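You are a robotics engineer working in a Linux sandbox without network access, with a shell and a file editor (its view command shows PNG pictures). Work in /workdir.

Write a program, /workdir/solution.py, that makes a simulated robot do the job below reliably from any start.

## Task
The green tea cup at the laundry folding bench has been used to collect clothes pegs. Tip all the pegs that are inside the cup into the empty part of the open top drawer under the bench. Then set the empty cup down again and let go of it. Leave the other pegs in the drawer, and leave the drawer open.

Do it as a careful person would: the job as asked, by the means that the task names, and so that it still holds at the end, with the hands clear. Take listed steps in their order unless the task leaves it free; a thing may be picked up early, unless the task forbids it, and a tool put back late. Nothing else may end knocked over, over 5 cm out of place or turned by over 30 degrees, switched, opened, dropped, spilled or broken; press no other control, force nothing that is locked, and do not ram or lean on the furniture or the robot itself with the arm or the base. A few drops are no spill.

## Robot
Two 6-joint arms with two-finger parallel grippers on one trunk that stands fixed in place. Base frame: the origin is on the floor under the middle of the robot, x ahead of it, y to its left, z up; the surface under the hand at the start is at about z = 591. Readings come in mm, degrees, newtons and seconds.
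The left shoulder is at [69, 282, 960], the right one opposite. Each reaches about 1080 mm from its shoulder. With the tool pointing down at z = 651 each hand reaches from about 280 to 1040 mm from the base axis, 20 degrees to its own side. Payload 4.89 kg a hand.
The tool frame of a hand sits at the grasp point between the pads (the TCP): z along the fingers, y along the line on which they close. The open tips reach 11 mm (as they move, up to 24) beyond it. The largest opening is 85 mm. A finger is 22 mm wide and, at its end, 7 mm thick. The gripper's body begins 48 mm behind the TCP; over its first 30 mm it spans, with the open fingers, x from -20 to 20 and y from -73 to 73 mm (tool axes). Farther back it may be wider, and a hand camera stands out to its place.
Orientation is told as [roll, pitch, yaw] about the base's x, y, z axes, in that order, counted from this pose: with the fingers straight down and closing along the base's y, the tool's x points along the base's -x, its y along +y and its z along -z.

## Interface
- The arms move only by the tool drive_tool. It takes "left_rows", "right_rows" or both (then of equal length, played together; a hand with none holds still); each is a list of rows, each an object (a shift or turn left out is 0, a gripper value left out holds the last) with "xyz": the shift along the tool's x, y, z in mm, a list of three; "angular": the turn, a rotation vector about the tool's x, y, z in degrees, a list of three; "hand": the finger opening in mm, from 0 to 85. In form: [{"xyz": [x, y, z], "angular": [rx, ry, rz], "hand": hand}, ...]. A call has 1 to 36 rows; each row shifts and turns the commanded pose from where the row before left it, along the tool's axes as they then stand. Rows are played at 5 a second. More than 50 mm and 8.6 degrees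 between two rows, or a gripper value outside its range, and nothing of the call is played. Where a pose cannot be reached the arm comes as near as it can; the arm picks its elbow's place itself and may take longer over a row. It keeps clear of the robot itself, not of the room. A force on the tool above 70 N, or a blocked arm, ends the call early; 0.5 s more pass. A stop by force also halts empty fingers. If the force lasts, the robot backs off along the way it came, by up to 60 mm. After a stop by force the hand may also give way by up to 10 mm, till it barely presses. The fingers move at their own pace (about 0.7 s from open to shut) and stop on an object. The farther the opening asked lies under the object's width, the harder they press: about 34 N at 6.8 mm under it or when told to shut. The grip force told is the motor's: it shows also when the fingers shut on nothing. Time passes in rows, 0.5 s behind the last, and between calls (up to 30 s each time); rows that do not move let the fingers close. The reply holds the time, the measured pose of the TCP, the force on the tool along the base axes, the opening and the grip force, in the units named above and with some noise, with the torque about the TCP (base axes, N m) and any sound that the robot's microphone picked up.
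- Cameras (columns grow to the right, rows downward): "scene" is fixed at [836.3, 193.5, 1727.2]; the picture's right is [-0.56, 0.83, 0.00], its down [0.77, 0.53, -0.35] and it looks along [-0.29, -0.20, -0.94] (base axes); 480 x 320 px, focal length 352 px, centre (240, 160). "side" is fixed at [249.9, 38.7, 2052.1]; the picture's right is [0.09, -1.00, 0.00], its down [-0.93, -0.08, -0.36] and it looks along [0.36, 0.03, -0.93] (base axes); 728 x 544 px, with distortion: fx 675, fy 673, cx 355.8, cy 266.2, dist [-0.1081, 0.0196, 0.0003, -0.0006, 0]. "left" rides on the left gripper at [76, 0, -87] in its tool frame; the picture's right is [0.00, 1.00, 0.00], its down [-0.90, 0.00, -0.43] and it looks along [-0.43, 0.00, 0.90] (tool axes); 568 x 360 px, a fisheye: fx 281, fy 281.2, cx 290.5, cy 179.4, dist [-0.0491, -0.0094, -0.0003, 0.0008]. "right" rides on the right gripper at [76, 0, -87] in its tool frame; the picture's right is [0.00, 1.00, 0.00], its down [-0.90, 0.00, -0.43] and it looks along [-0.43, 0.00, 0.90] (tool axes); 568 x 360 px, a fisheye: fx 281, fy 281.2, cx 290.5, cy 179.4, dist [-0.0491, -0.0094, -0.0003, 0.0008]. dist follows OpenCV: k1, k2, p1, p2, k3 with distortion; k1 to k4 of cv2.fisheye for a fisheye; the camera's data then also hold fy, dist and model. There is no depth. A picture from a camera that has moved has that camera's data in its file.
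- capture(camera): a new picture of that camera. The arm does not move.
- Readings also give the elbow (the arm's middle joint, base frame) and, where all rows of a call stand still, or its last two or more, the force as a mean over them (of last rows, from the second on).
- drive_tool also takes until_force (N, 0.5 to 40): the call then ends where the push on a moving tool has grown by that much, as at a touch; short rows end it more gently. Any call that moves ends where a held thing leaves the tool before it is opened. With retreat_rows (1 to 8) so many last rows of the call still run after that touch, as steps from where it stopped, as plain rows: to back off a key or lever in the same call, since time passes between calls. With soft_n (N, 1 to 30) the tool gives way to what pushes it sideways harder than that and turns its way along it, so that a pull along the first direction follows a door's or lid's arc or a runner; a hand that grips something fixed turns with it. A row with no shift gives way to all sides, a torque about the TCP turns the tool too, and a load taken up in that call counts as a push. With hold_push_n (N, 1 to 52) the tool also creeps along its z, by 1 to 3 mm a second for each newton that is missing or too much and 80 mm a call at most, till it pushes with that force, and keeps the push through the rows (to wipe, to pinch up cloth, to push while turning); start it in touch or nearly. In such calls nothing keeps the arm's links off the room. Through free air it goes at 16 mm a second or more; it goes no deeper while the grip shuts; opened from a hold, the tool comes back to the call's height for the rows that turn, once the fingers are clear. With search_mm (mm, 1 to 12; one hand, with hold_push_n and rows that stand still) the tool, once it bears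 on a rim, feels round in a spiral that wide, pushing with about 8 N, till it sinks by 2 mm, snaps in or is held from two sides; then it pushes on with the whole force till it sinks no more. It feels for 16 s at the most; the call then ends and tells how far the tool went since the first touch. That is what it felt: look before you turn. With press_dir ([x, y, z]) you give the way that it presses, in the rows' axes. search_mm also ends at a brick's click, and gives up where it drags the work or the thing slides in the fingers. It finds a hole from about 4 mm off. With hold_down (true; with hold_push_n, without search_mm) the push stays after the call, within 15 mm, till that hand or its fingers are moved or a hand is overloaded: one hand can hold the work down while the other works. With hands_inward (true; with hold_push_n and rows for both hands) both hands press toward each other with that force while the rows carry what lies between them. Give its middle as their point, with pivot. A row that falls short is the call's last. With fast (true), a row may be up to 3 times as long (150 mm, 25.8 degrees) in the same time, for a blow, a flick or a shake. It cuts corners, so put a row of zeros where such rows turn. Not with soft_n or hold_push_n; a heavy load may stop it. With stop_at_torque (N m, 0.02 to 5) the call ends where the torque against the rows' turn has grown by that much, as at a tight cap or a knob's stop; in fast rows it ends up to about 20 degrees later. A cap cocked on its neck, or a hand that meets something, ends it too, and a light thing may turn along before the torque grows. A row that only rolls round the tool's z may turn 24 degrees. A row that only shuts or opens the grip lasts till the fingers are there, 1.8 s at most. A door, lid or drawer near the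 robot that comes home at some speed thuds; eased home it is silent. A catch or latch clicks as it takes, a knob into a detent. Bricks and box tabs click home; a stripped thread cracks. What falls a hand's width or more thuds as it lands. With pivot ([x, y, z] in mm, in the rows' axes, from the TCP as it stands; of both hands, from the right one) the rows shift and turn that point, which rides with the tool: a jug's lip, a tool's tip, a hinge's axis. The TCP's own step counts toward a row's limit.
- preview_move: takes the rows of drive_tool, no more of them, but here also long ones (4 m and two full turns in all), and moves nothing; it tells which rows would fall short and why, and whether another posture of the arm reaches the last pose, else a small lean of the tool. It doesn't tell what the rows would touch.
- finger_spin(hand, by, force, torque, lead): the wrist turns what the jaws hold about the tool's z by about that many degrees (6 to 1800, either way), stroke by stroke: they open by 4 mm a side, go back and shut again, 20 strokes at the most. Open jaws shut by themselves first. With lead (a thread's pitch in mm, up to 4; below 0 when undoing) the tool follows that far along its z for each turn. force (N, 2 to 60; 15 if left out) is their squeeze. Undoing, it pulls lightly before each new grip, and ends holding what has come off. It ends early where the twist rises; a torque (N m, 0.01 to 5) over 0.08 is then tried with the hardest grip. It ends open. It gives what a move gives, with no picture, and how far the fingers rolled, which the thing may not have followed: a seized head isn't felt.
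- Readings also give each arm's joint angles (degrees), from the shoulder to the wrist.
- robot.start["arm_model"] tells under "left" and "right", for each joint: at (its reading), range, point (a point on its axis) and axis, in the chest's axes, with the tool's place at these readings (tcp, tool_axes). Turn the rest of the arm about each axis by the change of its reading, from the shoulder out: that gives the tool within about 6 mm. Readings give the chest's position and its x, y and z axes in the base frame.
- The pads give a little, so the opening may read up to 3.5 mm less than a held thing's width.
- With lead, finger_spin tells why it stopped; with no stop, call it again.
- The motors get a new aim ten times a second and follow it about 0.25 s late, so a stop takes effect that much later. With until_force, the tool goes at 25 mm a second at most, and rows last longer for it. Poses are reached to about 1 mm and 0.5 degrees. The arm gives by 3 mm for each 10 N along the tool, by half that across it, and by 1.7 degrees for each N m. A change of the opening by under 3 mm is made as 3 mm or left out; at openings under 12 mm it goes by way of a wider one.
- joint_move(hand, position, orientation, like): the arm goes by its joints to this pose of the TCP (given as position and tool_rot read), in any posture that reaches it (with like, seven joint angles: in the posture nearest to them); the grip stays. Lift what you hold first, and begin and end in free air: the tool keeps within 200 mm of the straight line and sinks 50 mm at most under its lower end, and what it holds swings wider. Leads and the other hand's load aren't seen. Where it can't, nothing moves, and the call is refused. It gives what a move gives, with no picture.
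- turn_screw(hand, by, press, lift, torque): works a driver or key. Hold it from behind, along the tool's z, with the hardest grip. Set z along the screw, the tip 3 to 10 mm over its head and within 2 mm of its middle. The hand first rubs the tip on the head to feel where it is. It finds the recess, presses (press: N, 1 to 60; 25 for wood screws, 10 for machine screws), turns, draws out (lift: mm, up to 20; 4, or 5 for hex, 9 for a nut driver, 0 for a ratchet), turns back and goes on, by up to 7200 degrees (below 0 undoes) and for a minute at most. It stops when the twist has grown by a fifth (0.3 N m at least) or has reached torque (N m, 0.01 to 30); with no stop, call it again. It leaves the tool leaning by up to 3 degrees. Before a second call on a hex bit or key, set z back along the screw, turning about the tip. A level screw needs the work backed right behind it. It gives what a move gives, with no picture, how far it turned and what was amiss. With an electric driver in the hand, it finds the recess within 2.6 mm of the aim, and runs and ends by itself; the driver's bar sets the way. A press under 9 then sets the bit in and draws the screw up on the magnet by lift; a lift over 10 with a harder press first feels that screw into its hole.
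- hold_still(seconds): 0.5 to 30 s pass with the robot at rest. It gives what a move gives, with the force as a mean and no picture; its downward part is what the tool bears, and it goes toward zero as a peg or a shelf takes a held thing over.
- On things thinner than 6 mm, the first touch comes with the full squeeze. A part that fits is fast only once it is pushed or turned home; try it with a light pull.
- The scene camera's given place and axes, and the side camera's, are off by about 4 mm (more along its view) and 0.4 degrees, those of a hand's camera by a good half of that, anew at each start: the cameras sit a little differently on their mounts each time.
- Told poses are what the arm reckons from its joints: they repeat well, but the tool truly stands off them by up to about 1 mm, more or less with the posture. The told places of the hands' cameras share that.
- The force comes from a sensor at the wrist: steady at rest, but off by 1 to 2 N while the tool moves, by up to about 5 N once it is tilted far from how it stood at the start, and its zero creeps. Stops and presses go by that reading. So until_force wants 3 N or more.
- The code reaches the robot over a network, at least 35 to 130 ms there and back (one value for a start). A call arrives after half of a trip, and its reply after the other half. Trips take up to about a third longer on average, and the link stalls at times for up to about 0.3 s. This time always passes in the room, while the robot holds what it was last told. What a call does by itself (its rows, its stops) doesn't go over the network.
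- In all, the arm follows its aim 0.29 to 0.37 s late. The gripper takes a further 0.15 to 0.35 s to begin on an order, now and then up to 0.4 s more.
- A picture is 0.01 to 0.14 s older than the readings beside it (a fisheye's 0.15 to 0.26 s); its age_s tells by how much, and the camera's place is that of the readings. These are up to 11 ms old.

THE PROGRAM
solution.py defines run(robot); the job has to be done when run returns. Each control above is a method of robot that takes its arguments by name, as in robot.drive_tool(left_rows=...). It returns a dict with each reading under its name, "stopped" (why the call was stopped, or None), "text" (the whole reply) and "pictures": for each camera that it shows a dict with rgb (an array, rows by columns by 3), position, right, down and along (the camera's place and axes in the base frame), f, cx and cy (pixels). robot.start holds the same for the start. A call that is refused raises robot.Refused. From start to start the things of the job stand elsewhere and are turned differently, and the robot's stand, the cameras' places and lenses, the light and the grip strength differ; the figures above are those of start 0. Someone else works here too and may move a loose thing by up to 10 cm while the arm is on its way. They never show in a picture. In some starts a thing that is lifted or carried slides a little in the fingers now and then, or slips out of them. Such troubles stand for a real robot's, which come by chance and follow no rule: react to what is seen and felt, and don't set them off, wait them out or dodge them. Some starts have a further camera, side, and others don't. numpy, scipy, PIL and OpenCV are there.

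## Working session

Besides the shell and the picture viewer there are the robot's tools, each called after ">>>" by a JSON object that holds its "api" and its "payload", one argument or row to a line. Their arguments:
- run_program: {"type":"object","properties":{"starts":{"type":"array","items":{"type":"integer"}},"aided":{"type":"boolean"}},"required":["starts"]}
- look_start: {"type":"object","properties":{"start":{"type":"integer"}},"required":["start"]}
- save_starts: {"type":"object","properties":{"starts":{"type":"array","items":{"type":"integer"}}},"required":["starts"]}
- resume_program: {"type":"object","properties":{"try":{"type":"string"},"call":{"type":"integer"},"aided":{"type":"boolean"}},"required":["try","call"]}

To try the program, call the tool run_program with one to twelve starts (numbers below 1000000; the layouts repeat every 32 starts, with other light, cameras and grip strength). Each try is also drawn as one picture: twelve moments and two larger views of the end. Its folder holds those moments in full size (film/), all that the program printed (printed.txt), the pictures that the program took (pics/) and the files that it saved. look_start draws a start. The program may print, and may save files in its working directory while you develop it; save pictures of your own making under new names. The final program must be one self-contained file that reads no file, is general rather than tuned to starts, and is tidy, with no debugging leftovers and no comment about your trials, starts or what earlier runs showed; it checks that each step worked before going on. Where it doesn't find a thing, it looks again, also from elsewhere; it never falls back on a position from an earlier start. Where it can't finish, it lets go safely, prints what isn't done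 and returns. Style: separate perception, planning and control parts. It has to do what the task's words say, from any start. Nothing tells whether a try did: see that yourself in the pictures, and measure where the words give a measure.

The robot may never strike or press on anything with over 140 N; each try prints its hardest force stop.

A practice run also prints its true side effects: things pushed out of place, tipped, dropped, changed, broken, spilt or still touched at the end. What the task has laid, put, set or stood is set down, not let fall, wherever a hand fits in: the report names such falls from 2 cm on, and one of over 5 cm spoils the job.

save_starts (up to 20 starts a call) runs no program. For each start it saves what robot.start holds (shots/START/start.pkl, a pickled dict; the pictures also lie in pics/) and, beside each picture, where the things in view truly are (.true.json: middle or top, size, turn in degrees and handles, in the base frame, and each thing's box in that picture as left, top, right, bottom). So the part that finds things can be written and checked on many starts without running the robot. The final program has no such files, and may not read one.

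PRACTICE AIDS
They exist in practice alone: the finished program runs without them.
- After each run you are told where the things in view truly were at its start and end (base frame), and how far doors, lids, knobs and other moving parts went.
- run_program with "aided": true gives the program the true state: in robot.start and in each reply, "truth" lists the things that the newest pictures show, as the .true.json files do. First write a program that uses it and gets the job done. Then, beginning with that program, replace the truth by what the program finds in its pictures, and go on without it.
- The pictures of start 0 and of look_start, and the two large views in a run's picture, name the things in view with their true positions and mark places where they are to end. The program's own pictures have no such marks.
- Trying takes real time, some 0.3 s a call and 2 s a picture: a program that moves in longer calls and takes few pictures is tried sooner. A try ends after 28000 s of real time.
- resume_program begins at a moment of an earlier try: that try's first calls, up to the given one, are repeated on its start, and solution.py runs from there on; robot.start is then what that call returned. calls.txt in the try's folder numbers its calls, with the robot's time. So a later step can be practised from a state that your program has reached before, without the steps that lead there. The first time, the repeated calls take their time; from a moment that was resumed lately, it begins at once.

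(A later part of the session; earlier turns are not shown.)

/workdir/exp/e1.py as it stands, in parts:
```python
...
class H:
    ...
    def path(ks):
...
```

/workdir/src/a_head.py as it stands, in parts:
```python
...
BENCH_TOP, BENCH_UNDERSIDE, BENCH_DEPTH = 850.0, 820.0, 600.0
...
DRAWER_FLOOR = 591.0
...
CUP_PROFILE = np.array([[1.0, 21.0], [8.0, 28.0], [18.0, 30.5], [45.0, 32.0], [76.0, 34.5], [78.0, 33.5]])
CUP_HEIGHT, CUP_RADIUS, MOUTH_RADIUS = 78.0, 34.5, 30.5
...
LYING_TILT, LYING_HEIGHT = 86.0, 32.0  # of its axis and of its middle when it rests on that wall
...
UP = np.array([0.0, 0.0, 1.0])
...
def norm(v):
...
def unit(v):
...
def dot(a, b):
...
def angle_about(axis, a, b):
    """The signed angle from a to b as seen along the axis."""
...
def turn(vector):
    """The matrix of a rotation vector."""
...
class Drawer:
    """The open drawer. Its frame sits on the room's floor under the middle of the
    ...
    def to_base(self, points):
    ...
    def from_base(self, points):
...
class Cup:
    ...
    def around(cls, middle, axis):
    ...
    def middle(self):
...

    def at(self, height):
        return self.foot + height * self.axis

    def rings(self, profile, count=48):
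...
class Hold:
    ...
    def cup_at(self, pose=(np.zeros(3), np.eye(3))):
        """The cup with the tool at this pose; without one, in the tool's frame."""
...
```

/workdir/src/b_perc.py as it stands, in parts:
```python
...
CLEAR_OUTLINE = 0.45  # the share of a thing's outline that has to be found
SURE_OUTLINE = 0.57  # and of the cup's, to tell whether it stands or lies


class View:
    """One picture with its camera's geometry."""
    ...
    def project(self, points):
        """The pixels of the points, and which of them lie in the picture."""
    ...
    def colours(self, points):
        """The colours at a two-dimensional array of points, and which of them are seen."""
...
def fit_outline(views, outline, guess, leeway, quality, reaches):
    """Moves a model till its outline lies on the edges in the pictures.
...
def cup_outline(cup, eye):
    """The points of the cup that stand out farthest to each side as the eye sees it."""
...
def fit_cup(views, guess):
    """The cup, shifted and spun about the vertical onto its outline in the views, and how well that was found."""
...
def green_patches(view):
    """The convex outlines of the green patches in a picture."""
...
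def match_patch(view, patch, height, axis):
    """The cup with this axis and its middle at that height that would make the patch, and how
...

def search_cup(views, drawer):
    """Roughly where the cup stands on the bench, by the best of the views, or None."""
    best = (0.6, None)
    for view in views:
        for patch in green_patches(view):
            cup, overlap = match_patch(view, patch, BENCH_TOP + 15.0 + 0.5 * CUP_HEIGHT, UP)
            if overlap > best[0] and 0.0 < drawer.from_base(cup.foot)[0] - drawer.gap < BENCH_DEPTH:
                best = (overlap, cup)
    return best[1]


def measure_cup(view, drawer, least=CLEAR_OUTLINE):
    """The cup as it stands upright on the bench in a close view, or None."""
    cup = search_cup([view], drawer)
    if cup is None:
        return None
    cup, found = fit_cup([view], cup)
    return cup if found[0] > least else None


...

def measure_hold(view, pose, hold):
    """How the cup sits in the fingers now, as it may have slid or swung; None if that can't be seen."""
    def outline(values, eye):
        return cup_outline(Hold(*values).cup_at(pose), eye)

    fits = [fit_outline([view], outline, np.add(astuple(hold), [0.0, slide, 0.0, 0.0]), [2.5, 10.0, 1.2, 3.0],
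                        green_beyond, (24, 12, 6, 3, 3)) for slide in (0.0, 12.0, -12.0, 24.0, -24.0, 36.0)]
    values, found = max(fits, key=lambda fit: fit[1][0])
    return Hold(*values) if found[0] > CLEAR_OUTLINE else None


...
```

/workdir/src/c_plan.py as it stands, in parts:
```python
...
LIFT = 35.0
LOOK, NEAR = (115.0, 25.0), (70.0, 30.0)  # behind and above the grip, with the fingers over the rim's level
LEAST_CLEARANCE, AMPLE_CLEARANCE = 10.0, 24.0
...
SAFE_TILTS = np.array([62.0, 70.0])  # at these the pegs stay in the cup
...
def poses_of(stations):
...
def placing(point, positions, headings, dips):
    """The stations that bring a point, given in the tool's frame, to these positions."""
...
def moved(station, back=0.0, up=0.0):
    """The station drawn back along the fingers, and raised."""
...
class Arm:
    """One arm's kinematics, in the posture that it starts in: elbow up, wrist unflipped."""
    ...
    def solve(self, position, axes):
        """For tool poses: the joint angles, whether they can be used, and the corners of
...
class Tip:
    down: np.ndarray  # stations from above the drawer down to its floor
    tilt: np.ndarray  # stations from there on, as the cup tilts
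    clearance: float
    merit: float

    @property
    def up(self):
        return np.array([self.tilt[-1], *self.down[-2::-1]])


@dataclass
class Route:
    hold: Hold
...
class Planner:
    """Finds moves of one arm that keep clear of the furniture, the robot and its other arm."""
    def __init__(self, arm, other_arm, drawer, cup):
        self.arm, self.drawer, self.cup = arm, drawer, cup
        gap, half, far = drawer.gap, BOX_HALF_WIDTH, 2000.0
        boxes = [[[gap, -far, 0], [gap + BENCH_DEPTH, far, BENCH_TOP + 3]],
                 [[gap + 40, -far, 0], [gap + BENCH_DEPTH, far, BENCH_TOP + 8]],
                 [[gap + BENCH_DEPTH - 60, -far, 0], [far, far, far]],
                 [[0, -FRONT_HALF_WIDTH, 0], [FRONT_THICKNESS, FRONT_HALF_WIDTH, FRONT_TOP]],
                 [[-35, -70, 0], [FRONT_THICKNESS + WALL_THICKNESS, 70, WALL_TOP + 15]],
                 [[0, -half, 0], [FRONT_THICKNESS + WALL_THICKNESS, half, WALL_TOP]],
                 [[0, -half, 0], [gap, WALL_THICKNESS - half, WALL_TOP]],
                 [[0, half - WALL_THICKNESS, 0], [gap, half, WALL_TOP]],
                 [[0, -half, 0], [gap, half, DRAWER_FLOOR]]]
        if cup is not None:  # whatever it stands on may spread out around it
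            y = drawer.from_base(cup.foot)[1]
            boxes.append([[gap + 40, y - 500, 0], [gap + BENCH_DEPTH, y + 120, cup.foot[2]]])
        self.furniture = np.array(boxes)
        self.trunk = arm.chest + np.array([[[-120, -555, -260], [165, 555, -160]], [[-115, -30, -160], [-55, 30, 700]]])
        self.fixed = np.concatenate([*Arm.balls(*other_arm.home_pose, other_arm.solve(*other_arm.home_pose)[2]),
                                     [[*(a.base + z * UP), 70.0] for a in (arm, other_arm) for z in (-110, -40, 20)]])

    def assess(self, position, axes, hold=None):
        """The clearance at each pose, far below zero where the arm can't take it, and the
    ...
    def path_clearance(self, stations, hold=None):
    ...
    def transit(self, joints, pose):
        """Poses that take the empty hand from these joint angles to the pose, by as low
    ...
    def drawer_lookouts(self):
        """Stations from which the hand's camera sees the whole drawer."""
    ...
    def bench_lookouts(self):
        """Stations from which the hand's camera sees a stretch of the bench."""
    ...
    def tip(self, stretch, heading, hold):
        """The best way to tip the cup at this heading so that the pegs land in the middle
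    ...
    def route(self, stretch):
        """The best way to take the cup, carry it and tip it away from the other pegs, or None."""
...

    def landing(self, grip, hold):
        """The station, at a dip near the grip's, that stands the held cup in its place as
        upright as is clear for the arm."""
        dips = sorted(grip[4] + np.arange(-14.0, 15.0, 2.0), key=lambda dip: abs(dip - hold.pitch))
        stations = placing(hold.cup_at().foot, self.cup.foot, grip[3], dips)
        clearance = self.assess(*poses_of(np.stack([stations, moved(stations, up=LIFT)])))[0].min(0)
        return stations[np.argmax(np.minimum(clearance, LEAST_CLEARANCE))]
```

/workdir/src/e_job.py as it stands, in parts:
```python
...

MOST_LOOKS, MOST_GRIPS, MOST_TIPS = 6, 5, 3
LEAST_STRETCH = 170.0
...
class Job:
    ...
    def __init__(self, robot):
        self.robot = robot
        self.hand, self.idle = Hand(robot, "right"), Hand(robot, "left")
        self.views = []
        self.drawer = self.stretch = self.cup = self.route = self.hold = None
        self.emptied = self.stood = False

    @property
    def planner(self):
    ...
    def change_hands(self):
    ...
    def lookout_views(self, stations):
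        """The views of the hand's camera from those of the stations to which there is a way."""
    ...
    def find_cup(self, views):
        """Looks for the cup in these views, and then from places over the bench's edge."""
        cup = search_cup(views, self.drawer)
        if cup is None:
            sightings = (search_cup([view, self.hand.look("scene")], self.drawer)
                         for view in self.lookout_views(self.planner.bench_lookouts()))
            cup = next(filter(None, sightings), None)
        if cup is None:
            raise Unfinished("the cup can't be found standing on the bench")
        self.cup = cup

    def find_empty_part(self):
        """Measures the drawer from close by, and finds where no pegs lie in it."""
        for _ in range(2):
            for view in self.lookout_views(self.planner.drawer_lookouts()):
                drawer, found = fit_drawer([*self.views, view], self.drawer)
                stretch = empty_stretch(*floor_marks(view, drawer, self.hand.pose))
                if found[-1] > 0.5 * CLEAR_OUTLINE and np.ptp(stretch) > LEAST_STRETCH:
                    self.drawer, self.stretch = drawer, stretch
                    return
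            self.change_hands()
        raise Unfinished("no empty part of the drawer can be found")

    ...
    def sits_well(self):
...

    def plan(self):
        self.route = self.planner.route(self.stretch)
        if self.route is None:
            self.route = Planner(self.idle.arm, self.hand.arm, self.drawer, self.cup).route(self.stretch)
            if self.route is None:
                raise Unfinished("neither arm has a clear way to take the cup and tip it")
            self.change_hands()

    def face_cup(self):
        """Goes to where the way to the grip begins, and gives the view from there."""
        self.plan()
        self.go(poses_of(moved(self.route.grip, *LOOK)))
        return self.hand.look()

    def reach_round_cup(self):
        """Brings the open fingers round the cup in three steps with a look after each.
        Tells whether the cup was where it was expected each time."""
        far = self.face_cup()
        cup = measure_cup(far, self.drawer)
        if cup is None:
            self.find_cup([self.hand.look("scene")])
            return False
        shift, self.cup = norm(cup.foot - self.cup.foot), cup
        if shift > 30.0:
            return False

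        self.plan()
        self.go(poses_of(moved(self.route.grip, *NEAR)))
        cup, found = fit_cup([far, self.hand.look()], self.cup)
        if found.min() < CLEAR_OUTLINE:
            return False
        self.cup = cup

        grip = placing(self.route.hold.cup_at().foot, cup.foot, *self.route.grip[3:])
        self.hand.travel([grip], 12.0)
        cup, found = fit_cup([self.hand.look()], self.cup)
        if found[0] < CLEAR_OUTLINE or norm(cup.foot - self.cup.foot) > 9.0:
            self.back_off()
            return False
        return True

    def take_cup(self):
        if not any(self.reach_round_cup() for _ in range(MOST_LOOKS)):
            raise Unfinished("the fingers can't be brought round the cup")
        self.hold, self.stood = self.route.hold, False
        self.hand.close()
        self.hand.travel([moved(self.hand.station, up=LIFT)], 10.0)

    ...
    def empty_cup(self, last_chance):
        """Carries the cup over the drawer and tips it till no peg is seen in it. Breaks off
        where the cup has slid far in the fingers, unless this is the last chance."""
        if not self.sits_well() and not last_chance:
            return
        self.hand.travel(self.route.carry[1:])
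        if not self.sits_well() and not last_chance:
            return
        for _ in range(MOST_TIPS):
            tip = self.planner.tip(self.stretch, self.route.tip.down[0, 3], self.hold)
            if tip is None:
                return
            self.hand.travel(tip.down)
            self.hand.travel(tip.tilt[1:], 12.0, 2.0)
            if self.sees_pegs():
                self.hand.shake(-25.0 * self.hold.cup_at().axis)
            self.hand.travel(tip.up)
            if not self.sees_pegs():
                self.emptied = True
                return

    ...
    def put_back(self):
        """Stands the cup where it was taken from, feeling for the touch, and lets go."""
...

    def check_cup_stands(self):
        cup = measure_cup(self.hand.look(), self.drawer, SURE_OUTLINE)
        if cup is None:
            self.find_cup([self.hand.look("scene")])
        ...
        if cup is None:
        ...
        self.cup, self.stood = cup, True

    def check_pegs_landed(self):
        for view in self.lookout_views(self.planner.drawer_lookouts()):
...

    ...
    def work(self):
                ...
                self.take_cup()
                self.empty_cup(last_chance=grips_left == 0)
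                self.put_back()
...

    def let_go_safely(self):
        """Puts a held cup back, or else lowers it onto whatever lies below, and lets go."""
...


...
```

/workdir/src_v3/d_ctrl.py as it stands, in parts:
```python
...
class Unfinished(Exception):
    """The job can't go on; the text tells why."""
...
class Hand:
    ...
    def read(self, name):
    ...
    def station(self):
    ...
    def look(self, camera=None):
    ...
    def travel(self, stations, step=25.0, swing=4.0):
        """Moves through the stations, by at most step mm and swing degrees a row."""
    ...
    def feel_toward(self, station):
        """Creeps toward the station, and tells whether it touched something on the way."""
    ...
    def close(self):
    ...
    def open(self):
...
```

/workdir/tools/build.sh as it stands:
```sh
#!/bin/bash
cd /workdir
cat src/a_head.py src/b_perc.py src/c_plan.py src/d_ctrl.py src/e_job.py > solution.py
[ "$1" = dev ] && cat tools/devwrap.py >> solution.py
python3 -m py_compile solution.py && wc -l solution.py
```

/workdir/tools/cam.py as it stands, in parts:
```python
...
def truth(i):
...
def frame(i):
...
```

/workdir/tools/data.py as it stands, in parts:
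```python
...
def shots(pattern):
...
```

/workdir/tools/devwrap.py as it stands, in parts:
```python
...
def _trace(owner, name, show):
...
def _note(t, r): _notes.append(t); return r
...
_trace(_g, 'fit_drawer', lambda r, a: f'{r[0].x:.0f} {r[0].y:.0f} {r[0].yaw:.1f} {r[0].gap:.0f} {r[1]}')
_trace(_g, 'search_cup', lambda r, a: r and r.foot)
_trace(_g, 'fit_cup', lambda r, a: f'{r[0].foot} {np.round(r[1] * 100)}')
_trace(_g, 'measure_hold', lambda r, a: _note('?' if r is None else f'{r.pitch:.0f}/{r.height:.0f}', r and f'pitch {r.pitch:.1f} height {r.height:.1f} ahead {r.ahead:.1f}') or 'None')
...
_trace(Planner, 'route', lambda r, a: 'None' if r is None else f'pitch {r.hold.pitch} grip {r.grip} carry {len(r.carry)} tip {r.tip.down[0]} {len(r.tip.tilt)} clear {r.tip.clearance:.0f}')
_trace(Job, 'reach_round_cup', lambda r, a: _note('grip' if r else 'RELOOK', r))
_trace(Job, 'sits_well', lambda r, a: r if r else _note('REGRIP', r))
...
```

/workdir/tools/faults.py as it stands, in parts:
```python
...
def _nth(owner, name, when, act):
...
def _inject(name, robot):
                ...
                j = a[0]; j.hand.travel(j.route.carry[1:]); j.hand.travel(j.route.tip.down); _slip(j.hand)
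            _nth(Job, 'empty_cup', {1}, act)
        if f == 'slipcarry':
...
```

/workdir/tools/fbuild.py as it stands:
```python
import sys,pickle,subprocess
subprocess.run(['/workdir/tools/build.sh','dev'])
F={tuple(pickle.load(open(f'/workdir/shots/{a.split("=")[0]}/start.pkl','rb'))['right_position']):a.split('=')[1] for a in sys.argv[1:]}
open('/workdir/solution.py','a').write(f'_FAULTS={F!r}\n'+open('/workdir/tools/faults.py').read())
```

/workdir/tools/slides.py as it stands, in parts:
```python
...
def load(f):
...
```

View /workdir/v/lying.png

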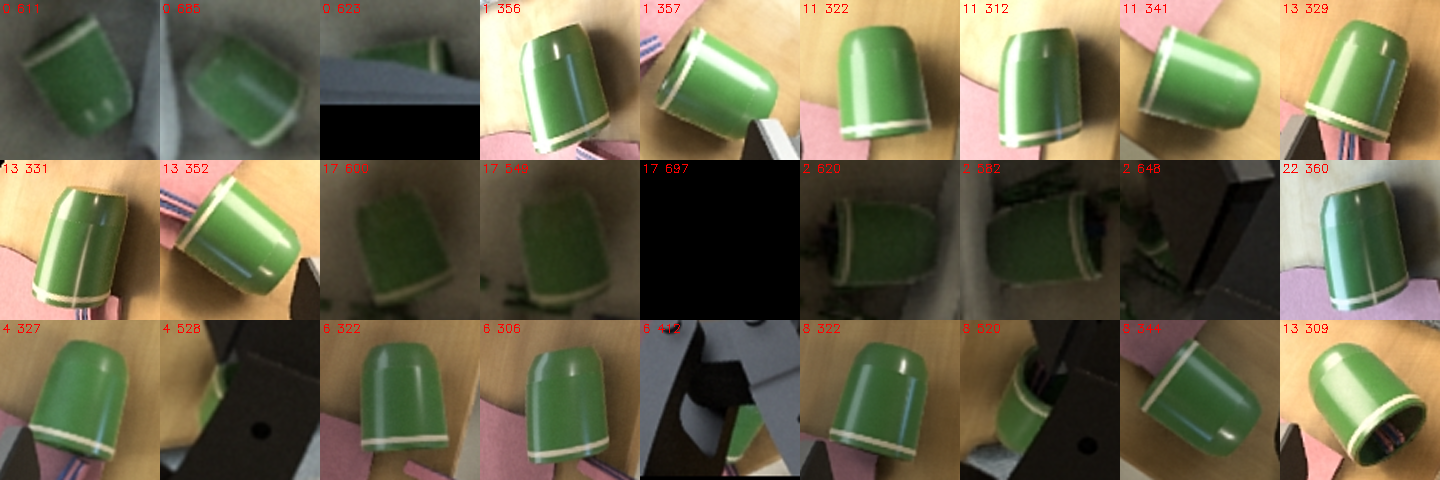

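```bash
cd /workdir && cat > tools/t44.py <<'EOF'
import sys,glob,time,numpy as np,cv2
sys.path.insert(0,'/workdir'); sys.path.insert(0,'/workdir/tools')
exec(open('src/a_head.py').read()+open('src/b_perc.py').read())
import data
np.set_printoptions(precision=0,suppress=True,linewidth=200)
AX=[turn(heading * UP) @ turn([0.0, LYING_TILT, 0.0]) @ UP for heading in range(0, 360, 15)]
def fit2(views,guess,zl):
    def cup_of(values): return Cup.around(values[:3], turn(values[3] * UP) @ guess.axis)
    fits = [fit_outline(views, lambda values, eye: cup_outline(cup_of(values), eye), [*guess.middle, 0.0],
                        [20.0, 20.0, zl, 15.0], green_beyond, (reach, 10, 6, 3, 3)) for reach in (8, 12, 16, 20)]
    values, found = max(fits, key=lambda fit: fit[1].min())
    return cup_of(values), found
def band(view,cup):
    sight=unit(view.eye-cup.middle); front=unit(sight-dot(sight,cup.axis)*cup.axis)
    line=cup.at(np.arange(-8.,87.)[:,None])
    pts=np.array([line+32*(turn(a*cup.axis)@front) for a in (-25,-12,0,12,25)])
    rgb,_=view.colours(pts); L=np.log(rgb[...,0]+15).mean(0)
    ridge=L-ndimage.grey_opening(L,9)
    return ridge[68:88].max()-ridge[7:27].max()
def true_heading(s):
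    y=s['cup']['yaw']; return y
for r in sys.argv[1:]:
    sh=list(data.shots(r+'/0*_right.pkl'))
    L=[l for l in open(r+'/log.txt') if l.startswith('fit_drawer')][-1].split(); d=Drawer(*map(float,L[1:5]))
    line=(r[5:8]+r[14:]).ljust(6)
    for s in sh:
        if s['open']>80 and s['cup'] and s['cup']['tilt']>45:
            v=View(s['pic']); true=np.array(s['cup']['centre'])
            best=(0.6,None)
            for patch, ground, axis in itertools.product(green_patches(v), (BENCH_TOP, DRAWER_FLOOR), AX):
                cup, overlap = match_patch(v, patch, ground + LYING_HEIGHT, axis)
                if overlap > best[0] and (ground > DRAWER_FLOOR) == (d.from_base(cup.middle)[0] > d.gap): best = (overlap, cup)
            if best[1] is None: continue
            fs=[fit2([v],Cup.around(best[1].middle,best[1].axis*[w,w,1]),1.0) for w in (1,-1)]
            b=[band(v,f[0]) for f in fs]; k=int(np.argmax([f[1][0] for f in fs])); c=fs[k][0]
            line+=' | f%.0f/%.0f b%.0f/%.0f e%.0f h%.0f'%(100*fs[k][1][0],100*fs[1-k][1][0],100*b[k],100*b[1-k],norm(c.middle-true),np.degrees(np.arctan2(c.axis[1],c.axis[0])))
    print(line,flush=True)
EOF
OMP_NUM_THREADS=1 python3 tools/t44.py runs/021_* runs/022_*
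```

```text
0210   | f77/68 b34/-33 e4 h3 | f78/65 b46/-41 e4 h2 | f73/62 b19/-17 e6 h-6 | f95/62 b36/-38 e4 h3
0211   | f73/58 b46/-42 e3 h139 | f63/60 b4/66 e11 h-21 | f68/62 b52/-5 e5 h139 | f78/75 b26/-26 e7 h137
02111  | f75/50 b57/-50 e1 h152 | f67/58 b55/-3 e4 h152 | f73/58 b53/-17 e4 h152 | f78/58 b59/-24 e1 h152 | f75/50 b59/-20 e4 h152 | f100/72 b11/-7 e3 h149
02113  | f92/58 b54/-48 e3 h130 | f78/47 b55/-4 e1 h134 | f87/70 b61/-22 e2 h134 | f85/57 b59/-5 e4 h131 | f83/60 b14/-3 e2 h130 | f92/73 b20/-9 e4 h131
02117  | f73/48 b24/-23 e4 h118 | f85/70 b21/-1 e7 h117 | f72/65 b-2/28 e18 h-87 | f48/48 b-7/-23 e8 h118
0212   | f87/53 b25/-1 e3 h63 | f70/57 b3/0 e11 h95 | f87/60 b29/4 e6 h62
02122  | f88/47 b65/-24 e2 h135 | f100/67 b50/-15 e2 h136
0214   | f75/62 b48/-49 e4 h143 | f80/62 b55/-34 e2 h133
0216   | f85/43 b68/-25 e4 h107 | f60/57 b-24/68 e7 h-59 | f57/47 b-18/70 e8 h-58 | f72/53 b66/-16 e5 h107 | f83/47 b72/-27 e2 h106
0218   | f95/45 b66/-9 e4 h130 | f63/62 b-30/52 e8 h-39 | f83/52 b69/-15 e4 h131 | f85/55 b68/-8 e5 h130 | f72/52 b-20/23 e2 h-37
0221  
02211 
02213  | f88/60 b38/-13 e3 h-158
02217  | f82/58 b59/0 e2 h104
02222 
0224   | f70/60 b-6/-13 e6 h152 | f82/62 b66/-45 e3 h136 | f87/62 b60/7 e2 h138
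0226  
0228   | f77/67 b35/-22 e4 h143
```

```bash
cd /workdir && python3 - <<'EOF'
def sub(f,a,b):
    s=open(f).read(); assert s.count(a)==1,(f,a,s.count(a)); open(f,'w').write(s.replace(a,b))
def cut(f,a,b,new):
    s=open(f).read(); i=s.index(a); j=s.index(b,i); open(f,'w').write(s[:i]+new+s[j:])

sub('src/a_head.py','''    def at(self, height):
        return self.foot + height * self.axis
''','''    @property
    def stands(self):
        return self.axis[2] > 0.9

    def at(self, height):
        return self.foot + height * self.axis
''')

P='src/b_perc.py'
sub(P,'''    fits = [fit_outline(views, lambda values, eye: cup_outline(cup_of(values), eye), [*guess.middle, 0.0],
                        [20.0, 20.0, 10.0, 15.0], green_beyond, (reach, 10, 6, 3, 3)) for reach in (8, 12, 16, 20)]
''','''    leeway = [20.0, 20.0, 10.0 if guess.stands else 1.5, 15.0]
    fits = [fit_outline(views, lambda values, eye: cup_outline(cup_of(values), eye), [*guess.middle, 0.0],
                        leeway, green_beyond, (reach, 10, 6, 3, 3)) for reach in (8, 12, 16, 20)]
''')
cut(P,'def measure_cup(view','def measure_hold(','''def band_is_at_mouth(view, cup):
    """Whether a bright line, as the gold band makes, is seen near the cup's mouth rather than near its foot."""
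    side = unit(np.cross(cup.axis, view.eye - cup.middle))
    front = np.cross(side, cup.axis)
    line = cup.at(np.arange(-8.0, CUP_HEIGHT + 9.0)[:, None]) + 0.9 * CUP_RADIUS * front
    rgb, _ = view.colours(np.array([line + offset * side for offset in (-12.0, -6.0, 0.0, 6.0, 12.0)]))
    level = np.log(rgb[..., 0] + 15.0).mean(0)
    ridge = level - ndimage.grey_opening(level, 9)
    return ridge[-27:-7].max() > ridge[7:27].max()


def search_fallen_cup(view, drawer):
    """Roughly how the cup lies on its side on the bench or in the drawer, or None."""
    axes = [turn(heading * UP) @ turn([0.0, LYING_TILT, 0.0]) @ UP for heading in range(0, 360, 15)]
    best = (0.6, None)
    for patch, ground, axis in itertools.product(green_patches(view), (BENCH_TOP + 5.0, DRAWER_FLOOR), axes):
        cup, overlap = match_patch(view, patch, ground + LYING_HEIGHT, axis)
        if overlap > best[0] and (ground > DRAWER_FLOOR) == (drawer.from_base(cup.middle)[0] > drawer.gap):
            best = (overlap, cup)
    cup = best[1]
    return cup if cup is None or band_is_at_mouth(view, cup) else Cup.around(cup.middle, cup.axis * [-1, -1, 1])


def measure_cup(view, drawer, least=CLEAR_OUTLINE):
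    """The cup as a close view has it, standing or on its side, or None."""
    guesses = filter(None, (search_cup([view], drawer), search_fallen_cup(view, drawer)))
    fits = [(found[0], cup) for cup, found in (fit_cup([view], guess) for guess in guesses)]
    return max([(least, None), *fits], key=lambda fit: fit[0])[1]


''')

C='src/c_plan.py'
sub(C,'''        if cup is not None:  # whatever it stands on may spread out around it''','''        if cup is not None and cup.stands:  # whatever it stands on may spread out around it''')
sub(C,'''    def landing(self, grip, hold):''','''    def rescue(self, route):
        """The way to take the cup from where it lies and to join the route above the drawer,
        or None. The mouth is raised at once, to keep the pegs in."""
        hold, heading = route.hold, angle_about(UP, np.eye(3)[0], self.cup.axis)
        for skew, long_way in itertools.product((0.0, -10.0, 10.0), (False, True)):
            grip = placing(hold.cup_at().middle, self.cup.middle, heading + skew, hold.pitch + LYING_TILT)
            raised = grip + [0.0, 0.0, LIFT, 0.0, SAFE_TILTS[0] - LYING_TILT]
            carry, clearance = self.carry(moved(raised, up=BENCH_TOP + 110.0 - raised[2]), route.tip.down[0],
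                                          hold, long_way)
            way_in = [moved(grip, *LOOK), moved(grip, *NEAR), moved(grip, up=10.0), raised, carry[0]]
            if min(clearance, self.path_clearance(way_in)) > LEAST_CLEARANCE:
                return Route(hold, grip, [raised, *carry], route.tip)
        return None

    def way_up(self, station):
        """The station high above this one to which the empty hand has the clearest way."""
        ends = [np.r_[station[:2], max(station[2], BENCH_TOP + 220.0), station[3], dip] for dip in (50.0, 70.0, 90.0)]
        return max(ends, key=lambda end: min(self.path_clearance([moved(station, up=20.0), end]), AMPLE_CLEARANCE))

    def landing(self, grip, hold):''')

J='src/e_job.py'
sub(J,'MOST_LOOKS, MOST_GRIPS, MOST_TIPS = 6, 5, 3','MOST_LOOKS, MOST_GRIPS, MOST_TIPS = 6, 7, 3')
sub(J,'''        self.emptied = self.stood = False
''','''        self.home = None  # the cup as it last stood, and the route from there
        self.emptied = self.stood = False
''')
sub(J,'''    def find_empty_part(self):''','''    def find_cup_again(self):
        """Looks where the cup is and whether it stands, from here and then from other places."""
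        lookouts = [*self.planner.drawer_lookouts()[:2], *self.planner.bench_lookouts()]
        views = itertools.chain([self.hand.look()], self.lookout_views(lookouts))
        cup = next(filter(None, (measure_cup(view, self.drawer, SURE_OUTLINE) for view in views)), None)
        if cup is None:
            raise Unfinished("the cup can't be found again")
        self.cup, self.stood = cup, cup.stands

    def find_empty_part(self):''')
cut(J,'    def plan(self):','    def face_cup(self):','''    def plan(self):
        if self.cup.stands:
            self.route = self.planner.route(self.stretch)
            if self.route is None:
                self.route = Planner(self.idle.arm, self.hand.arm, self.drawer, self.cup).route(self.stretch)
                if self.route is None:
                    raise Unfinished("neither arm has a clear way to take the cup and tip it")
                self.change_hands()
        else:
            self.route = self.home and self.planner.rescue(self.home[1])
            if self.route is None:
                raise Unfinished("the cup lies on its side, and there is no clear way to take it")

''')
sub(J,'''            self.find_cup([self.hand.look("scene")])
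            return False
''','''            if self.cup.stands:
                self.find_cup([self.hand.look("scene")])
            else:
                self.find_cup_again()
            return False
''')
sub(J,'''        grip = placing(self.route.hold.cup_at().foot, cup.foot, *self.route.grip[3:])
        self.hand.travel([grip], 12.0)
''','''        grip = placing(self.route.hold.cup_at().middle, cup.middle, *self.route.grip[3:])
        if cup.stands:
            self.hand.travel([grip], 12.0)
        else:
            self.hand.feel_toward(grip)
''')
cut(J,'''        self.hold, self.stood = self.route.hold, False''','''        for _ in range(MOST_TIPS):''','''        if self.cup.stands:
            self.home = (self.cup, self.route)
        self.hold, self.stood = self.route.hold, False
        self.hand.close()
        self.hand.travel([self.hand.station + self.route.carry[0] - self.route.grip], 10.0)

    # Tipping

    def carry_over(self, last_chance):
        """Carries the cup to above the drawer, and tells whether it can be tipped. It can't
        where it has slid far in the fingers, unless this is the last chance."""
        if self.cup.stands and not self.sits_well() and not last_chance:
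            return False
        self.hand.travel(self.route.carry[1:])
        self.cup, self.route = self.home
        return self.sits_well() or last_chance

    def empty_cup(self):
        """Tips the cup till no peg is seen in it."""
''')
cut(J,'    def check_cup_stands(self):','    def check_pegs_landed(self):','')
cut(J,'''                self.empty_cup(last_chance=grips_left == 0)''','''    def let_go_safely(self):''','''                if self.carry_over(last_chance=grips_left == 0) and not self.emptied:
                    self.empty_cup()
                self.put_back()
            except CupLost:
                self.hand.open()
                self.hand.travel([self.planner.way_up(self.hand.station)])
            self.find_cup_again()
            if self.emptied and self.stood:
                return self.check_pegs_landed()
        raise Unfinished("the cup has been taken too often")

''')
s=open('tools/faults.py').read().replace("_nth(Job, 'empty_cup', {1}, act)","_nth(Job, 'carry_over', {1}, act)"); open('tools/faults.py','w').write(s)
sub('tools/devwrap.py',"_trace(Job, 'reach_round_cup'","""_trace(_g, 'search_fallen_cup', lambda r, a: r and f'{r.middle} {np.degrees(np.arctan2(r.axis[1], r.axis[0])):.0f}')
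_trace(Planner, 'rescue', lambda r, a: _note('norescue' if r is None else 'rescue', 'None' if r is None else f'grip {r.grip} carry {len(r.carry)}'))
_trace(Job, 'reach_round_cup'""")
sub('tools/devwrap.py',"f'{r[0].foot} {np.round(r[1] * 100)}'","f'{r[0].middle} {r[0].axis*100} {np.round(r[1] * 100)}'")
EOF
tools/build.sh; cat > tools/t45.py <<'EOF'
# standing or lying: the two fits on all open-hand views with a known truth
import sys,glob,time,numpy as np,cv2
sys.path.insert(0,'/workdir'); sys.path.insert(0,'/workdir/tools')
exec(open('src/a_head.py').read()+open('src/b_perc.py').read())
import data
up=[];ly=[]
for r in sys.argv[1:]:
    sh=list(data.shots(r+'/0*_right.pkl'))
    L=[l for l in open(r+'/log.txt') if l.startswith('fit_drawer')][-1].split(); d=Drawer(*map(float,L[1:5]))
    for s in sh:
        if s['open']>80 and s['cup']:
            v=View(s['pic']); true=np.array(s['cup']['centre']); dist=norm(true-v.eye)
            if dist<205 and s['cup']['tilt']<45: continue
            t=time.time(); g=[search_cup([v],d),search_fallen_cup(v,d)]; f=[(None,[0]) if c is None else fit_cup([v],c) for c in g]; t=time.time()-t
            a,b=[round(100*x[1][0]) for x in f]
            if s['cup']['tilt']<45: up.append((round(dist),a,b,t))
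            elif b: ly.append('%s:%d/%d e%.0f h%.0f'%(r[14:],a,b,norm(f[1][0].middle-true),np.degrees(np.arctan2(f[1][0].axis[1],f[1][0].axis[0]))))
up=np.array(up); near=up[up[:,0]<270]; far=up[(up[:,0]>=270)&(up[:,1:3].max(1)>0)]
print('near',len(near),'upright min',near[:,1].min(),'lying max',near[:,2].max(),'least margin',np.sort(near[:,1]-near[:,2])[:6],'time',up[:,3].max())
print('far',len(far),[tuple(int(k) for k in x[:3]) for x in far if x[2]>min(x[1]-10,57) ])
print(' | '.join(ly))
EOF
(OMP_NUM_THREADS=1 python3 tools/t45.py runs/021_* runs/022_* > /tmp/a.txt & OMP_NUM_THREADS=1 python3 tools/t45.py runs/01[1247]_* > /tmp/b.txt; wait); cat /tmp/a.txt /tmp/b.txt
```

```text
1220 solution.py
near 31 upright min 62.0 lying max 67.0 least margin [-5.  3. 12. 12. 13. 14.] time 0.5411224365234375
far 11 [(351, 40, 33), (324, 35, 40), (343, 27, 25), (405, 0, 50), (339, 32, 35), (304, 75, 62), (367, 28, 22), (323, 33, 32), (333, 67, 67), (412, 0, 47), (339, 30, 35)]
0:0/70 e9 h0 | 0:0/78 e4 h2 | 0:0/72 e7 h-1 | 0:0/95 e4 h3 | 1:38/55 e9 h128 | 1:47/68 e4 h142 | 1:48/65 e7 h140 | 1:50/72 e10 h-54 | 11:45/70 e3 h151 | 11:43/80 e5 h153 | 11:40/78 e5 h152 | 11:52/78 e4 h152 | 11:52/72 e5 h151 | 11:48/73 e7 h-19 | 13:43/92 e6 h130 | 13:0/72 e7 h137 | 13:0/73 e5 h132 | 13:53/88 e6 h131 | 13:42/88 e5 h129 | 13:58/70 e8 h134 | 17:0/70 e3 h118 | 17:0/82 e7 h117 | 17:0/75 e10 h105 | 17:0/55 e8 h119 | 2:0/83 e3 h63 | 2:0/67 e12 h94 | 2:0/85 e6 h61 | 22:38/88 e8 h136 | 22:38/78 e8 h136 | 4:42/70 e6 h145 | 4:40/67 e7 h136 | 6:42/63 e5 h106 | 6:43/67 e6 h105 | 6:43/58 e6 h106 | 6:48/73 e6 h113 | 6:47/80 e4 h106 | 8:47/73 e5 h131 | 8:40/63 e6 h122 | 8:47/70 e5 h129 | 8:53/78 e6 h131 | 8:60/50 e12 h123 | 13:50/97 e5 h-159 | 17:42/70 e5 h103 | 4:57/67 e8 h153 | 4:45/70 e4 h137 | 4:43/85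 e6 h140 | 8:47/73 e7 h143
near 121 upright min 62.0 lying max 70.0 least margin [ 0.  5.  5. 10. 10. 12.] time 0.5474860668182373
far 58 [(344, 40, 35), (324, 35, 38), (321, 42, 37), (340, 38, 32), (343, 35, 33), (310, 37, 30), (313, 32, 33), (364, 33, 30), (364, 33, 32), (311, 32, 60), (310, 0, 30), (393, 0, 50), (395, 0, 45), (315, 40, 45), (319, 42, 37), (331, 13, 35), (331, 28, 32), (351, 0, 25), (353, 0, 25), (412, 0, 43), (334, 0, 30), (334, 0, 28), (321, 30, 27), (319, 23, 27), (318, 32, 33), (318, 33, 33), (373, 0, 27), (309, 38, 37), (377, 0, 27), (376, 73, 67), (370, 85, 62), (352, 37, 37), (318, 35, 30), (272, 68, 58), (323, 17, 27), (311, 35, 30), (313, 33, 33), (344, 28, 28), (335, 20, 33), (335, 22, 35), (316, 35, 35), (317, 35, 35), (339, 32, 33), (341, 35, 30), (323, 35, 33), (325, 27, 30), (330, 20, 32), (326, 20, 30), (314, 35, 38), (317, 27, 40), (375, 0, 27), (376, 0, 28)]
```

```bash
cd /workdir && cat > tools/t46.py <<'EOF'
import sys,glob,time,numpy as np,cv2,pickle
sys.path.insert(0,'/workdir'); sys.path.insert(0,'/workdir/tools')
exec(open('src/a_head.py').read()+open('src/b_perc.py').read())
import data
def ov(v,c):
    shape = cv2.convexHull(v.project(c.rings(CUP_PROFILE))[0].astype(np.float32)); b=0
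    for p in green_patches(v):
        sh=cv2.intersectConvexConvex(p, shape)[0]; b=max(b,sh/(cv2.contourArea(p)+cv2.contourArea(shape)-sh))
    return b
rows=[]
for r in sys.argv[2:]:
    sh=list(data.shots(r+'/0*_right.pkl'))
    L=[l for l in open(r+'/log.txt') if l.startswith('fit_drawer')][-1].split(); d=Drawer(*map(float,L[1:5]))
    for s in sh:
        if s['open']>80 and s['cup']:
            v=View(s['pic']); true=np.array(s['cup']['centre']); dist=norm(true-v.eye)
            if dist<205 and s['cup']['tilt']<45: continue
            g=[search_cup([v],d),search_fallen_cup(v,d)]; f=[(None,[0]) if c is None else fit_cup([v],c) for c in g]
            rows.append([s['cup']['tilt']>45,dist,*[x[1][0] for x in f],*[0 if c is None else ov(v,c) for c in g],*[0 if x[0] is None else ov(v,x[0]) for x in f]])
np.save(sys.argv[1],np.array(rows,float))
EOF
(OMP_NUM_THREADS=1 python3 tools/t46.py /tmp/a.npy runs/021_* runs/022_* & OMP_NUM_THREADS=1 python3 tools/t46.py /tmp/b.npy runs/01[1247]_* ; wait); python3 -c "
import numpy as np
np.set_printoptions(precision=0,suppress=True,linewidth=220)
A=np.vstack([np.load('/tmp/a.npy'),np.load('/tmp/b.npy')]); A=A[A[:,2:4].max(1)>0.57]
for name,i in (('found',2),('search overlap',4),('fit overlap',6)):
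    d=100*(A[:,i]-A[:,i+1]); print(name,'standing lowest',np.sort(d[A[:,0]==0])[:8],'lying highest',np.sort(d[A[:,0]==1])[-8:])
print((A[:,0]==0).sum(),(A[:,0]==1).sum())
d=100*(A[:,2]-A[:,3]+2*(A[:,6]-A[:,7])); print('mix',np.sort(d[A[:,0]==0])[:8],np.sort(d[A[:,0]==1])[-8:])
"
```

```text
found standing lowest [-28.  -5.   0.   0.   3.   5.   5.   7.] lying highest [-22. -22. -20. -17. -15. -12. -10.  10.]
search overlap standing lowest [-8.  5.  6.  6.  6.  7.  7.  8.] lying highest [-10. -10.  -9.  -9.  -9.  -7.  -6.   3.]
fit overlap standing lowest [-6.  9. 10. 10. 11. 11. 13. 13.] lying highest [-10.  -9.  -8.  -7.  -1.  -0.   1.   4.]
159 45
mix [-41.  18.  24.  30.  32.  38.  43.  44.] [-46. -45. -42. -40. -14. -13. -10.  13.]
```

```bash
cd /workdir && python3 - <<'EOF'
def sub(f,a,b):
    s=open(f).read(); assert s.count(a)==1,(f,a,s.count(a)); open(f,'w').write(s.replace(a,b))
def cut(f,a,b,new):
    s=open(f).read(); i=s.index(a); j=s.index(b,i); open(f,'w').write(s[:i]+new+s[j:])
P='src/b_perc.py'
sub(P,'''# and of the cup's, to tell whether it stands or lies
''','''# and of the cup's, to be sure of how it rests

# The ways in which the cup may rest, each as the height of its middle and its axis.
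STANDING = [(BENCH_TOP + 15.0 + 0.5 * CUP_HEIGHT, UP)]
LYING = [(ground + LYING_HEIGHT, turn(heading * UP) @ turn([0.0, LYING_TILT, 0.0]) @ UP)
         for ground in (BENCH_TOP + 5.0, DRAWER_FLOOR) for heading in range(0, 360, 15)]
''')
cut(P,'def search_cup(views','def band_is_at_mouth','''def search_cup(views, drawer, postures):
    """Roughly where the cup rests in one of these postures, by the best of the views, or None."""
    best = (0.6, None)
    for view in views:
        for patch, (height, axis) in itertools.product(green_patches(view), postures):
            cup, overlap = match_patch(view, patch, height, axis)
            near, far = (drawer.gap, drawer.gap + BENCH_DEPTH) if height > BENCH_TOP else (0.0, drawer.gap)
            if overlap > best[0] and near < drawer.from_base(cup.middle)[0] < far:
                best = (overlap, cup)
    return best[1]


''')
cut(P,'def search_fallen_cup','def measure_hold(','''def measure_cup(view, drawer, postures, least=CLEAR_OUTLINE):
    """The cup as it rests in one of these postures in a close view, or None."""
    cup = search_cup([view], drawer, postures)
    if cup is None:
        return None
    if not cup.stands and not band_is_at_mouth(view, cup):
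        cup = Cup.around(cup.middle, cup.axis * [-1.0, -1.0, 1.0])
    cup, found = fit_cup([view], cup)
    return cup if found[0] > least else None


''')
J='src/e_job.py'
sub(J,'cup = search_cup(views, self.drawer)','cup = search_cup(views, self.drawer, STANDING)')
sub(J,'self.hand.look("scene")], self.drawer)','self.hand.look("scene")], self.drawer, STANDING)')
sub(J,'''        cup = next(filter(None, (measure_cup(view, self.drawer, SURE_OUTLINE) for view in views)), None)
''','''        sightings = (measure_cup(view, self.drawer, STANDING + LYING, SURE_OUTLINE) for view in views)
        cup = next(filter(None, sightings), None)
''')
sub(J,'cup = measure_cup(far, self.drawer)','cup = measure_cup(far, self.drawer, STANDING + LYING if self.home else STANDING)')
sub(J,'''            if self.cup.stands:
                self.find_cup([self.hand.look("scene")])
            else:
                self.find_cup_again()
''','''            if self.home:
                self.find_cup_again()
            else:
                self.find_cup([self.hand.look("scene")])
''')
sub(J,'self.route = self.home and self.planner.rescue(self.home[1])','self.route = self.planner.rescue(self.home[1])')
cut('tools/devwrap.py',"_trace(_g, 'search_fallen_cup'","_trace(Planner, 'rescue'",'')
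sub('tools/devwrap.py',"lambda r, a: r and r.foot)","lambda r, a: r and f'{r.middle} {r.axis*100}')")
EOF
cat > tools/t47.py <<'EOF'
# is there a rescue for a cup lying anywhere along the carry, with its mouth any way?
import sys,time,os,pickle; sys.path.insert(0,'tools'); sys.path.insert(0,'/workdir')
from cam import load,truth,frame
exec(open('src/a_head.py').read()+open('src/b_perc.py').read()+open('src/c_plan.py').read())
for i in map(int,sys.argv[1:]):
    s=load(i); o,B=frame(i); p=o+28*B[:,0]; d=Drawer(p[0],p[1],np.degrees(np.arctan2(B[1,0],B[0,0])),274.)
    cup=Cup(np.array(truth(i)['tea cup']['centre'])-39*UP,UP); A,O=Arm(s,'right'),Arm(s,'left')
    r=Planner(A,O,d,cup).route((-272,5)); line='%2d'%i
    for name,pt in (('mat',d.from_base(cup.foot)+[-30,20,32]),('bench',[330,-170,882]),('edge',[290,-140,882]),('drawer',[140,-130,623]),('front',[80,-130,623]),('back',[220,-130,623])):
        line+=' '+name+' '
        for h in range(0,360,30):
            c=Cup.around(d.to_base(pt),turn((h+d.yaw)*UP)@turn([0,86.,0])@UP); P=Planner(A,O,d,c); q=P.rescue(r)
            if q is None: line+='.'; continue
            st=P.drawer_lookouts()[0]
            line+='#' if P.transit(A.solve(*poses_of(st))[0],poses_of(moved(q.grip,*LOOK))) else 't'
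    print(line,flush=True)
EOF
tools/build.sh; (OMP_NUM_THREADS=1 python3 tools/t47.py 0 4 6 13 > /tmp/a.txt & OMP_NUM_THREADS=1 python3 tools/t47.py 17 19 25 28 > /tmp/b.txt; wait); cat /tmp/a.txt /tmp/b.txt
```

```text
1219 solution.py
 0 mat ............ bench ..########.. edge ..########.. drawer ..#.....###. front ............ back ............
 4 mat ............ bench ..########.. edge .##########. drawer ..........#. front ............ back ............
 6 mat ###########. bench ############ edge ############ drawer ..t.....#.#. front ............ back ............
13 mat ............ bench ..#######... edge ..########.. drawer ..t.......#. front ............ back ............
17 mat ############ bench ############ edge ############ drawer ..#.....###. front ............ back ............
19 mat ............ bench ............ edge ..########.. drawer ..#.....###. front ............ back ............
25 mat ############ bench ############ edge ############ drawer ............ front ............ back ............
28 mat ............ bench ...#....#... edge ..########.. drawer ..#......##. front ............ back ............
```

```bash
cd /workdir && cat > tools/t48.py <<'EOF'
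import sys,time,os,pickle; sys.path.insert(0,'tools'); sys.path.insert(0,'/workdir')
from cam import load,truth,frame
exec(open('src/a_head.py').read()+open('src/b_perc.py').read()+open('src/c_plan.py').read())
np.set_printoptions(precision=0,suppress=True,linewidth=200)
for i,pt,hs in ((19,[330,-170,882],(60,90,120,180)),(28,[330,-170,882],(60,120,180)),(0,[140,-130,623],(0,90,120,180)),(13,[400,-250,882],(90,150))):
    s=load(i); o,B=frame(i); p=o+28*B[:,0]; d=Drawer(p[0],p[1],np.degrees(np.arctan2(B[1,0],B[0,0])),274.)
    cup=Cup(np.array(truth(i)['tea cup']['centre'])-39*UP,UP); A,O=Arm(s,'right'),Arm(s,'left')
    r=Planner(A,O,d,cup).route((-272,5)); hold=r.hold
    for h in hs:
        c=Cup.around(d.to_base(pt),turn((h+d.yaw)*UP)@turn([0,86.,0])@UP); P=Planner(A,O,d,c)
        grip=placing(hold.cup_at().middle,c.middle,h+d.yaw,hold.pitch+86); raised=grip+[0,0,LIFT,0,-24]; top=moved(raised,up=960-raised[2])
        st=np.array([moved(grip,*LOOK),moved(grip,*NEAR),moved(grip,up=10),raised,top]); cl,j=P.assess(*poses_of(st))
        print(i,h,'r=%.0f'%norm((c.middle-A.base)[:2]),cl,'elbow',j[:,2],'fold',j[:,4],'roll',j[:,5],[round(P.carry(top,r.tip.down[0],hold,lw)[1]) for lw in (0,1)])
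EOF
OMP_NUM_THREADS=1 python3 tools/t48.py
```

```text
19 60 r=893 [-1000. -1000. -1000.    42.    75.] elbow [ 0.  0.  0. 22. 12.] fold [106. 106. 106.  82.  82.] roll [103. 102. 101.  94.  94.] [-1000, 58]
19 90 r=893 [   72.    72.    17. -1000. -1000.] elbow [13. 23. 34.  1.  0.] fold [105. 105. 105.  83.  83.] roll [72. 71. 69. 64. 64.] [-1000, -1000]
19 120 r=893 [   75.    75.    17. -1000. -1000.] elbow [42. 44. 48.  0.  0.] fold [100. 100. 100.  85.  85.] roll [39. 38. 38. 34. 34.] [-1000, -1000]
19 180 r=893 [   75.    75.    17. -1000. -1000.] elbow [52. 53. 54.  0.  0.] fold [83. 83. 83. 93. 93.] roll [-27. -26. -26. -23. -23.] [-1000, -1000]
28 60 r=882 [-1000. -1000. -1000.    42.    76.] elbow [-0. -0. -0. 27. 20.] fold [109. 109. 109.  86.  86.] roll [108. 107. 105.  98.  98.] [-1000, 58]
28 120 r=882 [   73.    73.    17.    42. -1000.] elbow [50. 52. 54. 20.  3.] fold [104. 104. 103.  88.  88.] roll [43. 42. 41. 38. 38.] [-1000, -1000]
28 180 r=882 [   75.    75.    17.    42. -1000.] elbow [63. 63. 62. 17. -0.] fold [82. 82. 82. 91. 91.] roll [-23. -23. -22. -21. -21.] [-1000, -1000]
0 0 r=639 [-24. -24. -12.  25.  76.] elbow [ 72.  76.  81. 101.  92.] fold [97. 97. 98. 88. 88.] roll [160. 159. 159. 154. 154.] [-1000, 75]
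0 90 r=639 [ 49.  48. -11.  38.  76.] elbow [103. 103. 101.  99.  89.] fold [109. 109. 109.  86.  86.] roll [75. 73. 71. 63. 63.] [-1000, 75]
0 120 r=639 [ 18.  25. -25.  42.  76.] elbow [114. 112. 107.  98.  88.] fold [103. 103. 103.  88.  88.] roll [40. 39. 38. 34. 34.] [75, -1000]
0 180 r=639 [ -2. -18. -24.  13.  76.] elbow [121. 119. 112.  98.  88.] fold [80. 80. 80. 92. 92.] roll [-31. -30. -28. -25. -25.] [75, -1000]
13 90 r=937 [-1000. -1000.    18. -1000. -1000.] elbow [-0. -0. 15. -0. -0.] fold [113. 112. 112.  90.  90.] roll [69. 68. 66. 62. 62.] [-1000, -1000]
13 150 r=937 [   76.    76.    18. -1000. -1000.] elbow [55. 53. 50. -0. -0.] fold [91. 91. 91. 90. 90.] roll [2. 2. 2. 2. 2.] [-1000, -1000]
```

```bash
cd /workdir && python3 - <<'EOF'
def cut(f,a,b,new):
    s=open(f).read(); i=s.index(a); j=s.index(b,i); open(f,'w').write(s[:i]+new+s[j:])
cut('src/c_plan.py','    def rescue(self, route):','    def way_up(','''    def rescue(self, route):
        """The way to take the cup from where it lies and to join the route above the drawer,
        or None. Its mouth is raised with the lift as far as the arm can, to keep the pegs in."""
        hold, heading = route.hold, angle_about(UP, np.eye(3)[0], self.cup.axis)
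        rise = LIFT + 10.0 + max(0.0, BENCH_TOP + LYING_HEIGHT - self.cup.middle[2])
        for skew, righting in itertools.product((0.0, -10.0, 10.0), (24.0, 12.0, 0.0)):
            grip = placing(hold.cup_at().middle, self.cup.middle, heading + skew, hold.pitch + LYING_TILT)
            lifted = grip + [0.0, 0.0, rise, 0.0, -righting]
            way_in = [moved(grip, *LOOK), moved(grip, *NEAR), moved(grip, up=10.0), lifted]
            if self.path_clearance(way_in) > LEAST_CLEARANCE:
                for long_way in (False, True):
                    carry, clearance = self.carry(lifted, route.tip.down[0], hold, long_way)
                    if clearance > LEAST_CLEARANCE:
                        return Route(hold, grip, carry, route.tip)
        return None

''')
EOF
tools/build.sh; (OMP_NUM_THREADS=1 python3 tools/t47.py 0 4 6 13 > /tmp/a.txt & OMP_NUM_THREADS=1 python3 tools/t47.py 17 19 25 28 > /tmp/b.txt; wait); cat /tmp/a.txt /tmp/b.txt; python3 tools/fbuild.py 1=drop0.3 4=drop0.55 6=drop0.8 13=drop1.0 22=drop0.7 8=drop0.6 11=drop0.85 17=drop1.0
```

```text
1221 solution.py
 0 mat ...#####.... bench ..########.. edge ..########.. drawer ..#.....###. front t#.........# back ............
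 4 mat ....####.... bench ..########.. edge .##########. drawer ..........#. front .#.......... back ............
 6 mat ###########. bench ############ edge ############ drawer ..t.....#.#. front .#.......... back ............
13 mat ....###..... bench ..#######... edge ..########.. drawer ..t.......#. front .#.......... back ............
17 mat ############ bench ############ edge ############ drawer ..#.....###. front t#.........t back ............
19 mat ....####.... bench ...######... edge ..########.. drawer ..#.....###. front ##.........# back ............
25 mat ############ bench ############ edge ############ drawer ..t......##. front t#.........t back ............
28 mat ............ bench ...######... edge ..########.. drawer ..#......##. front t#.........# back ............
1274 solution.py
```

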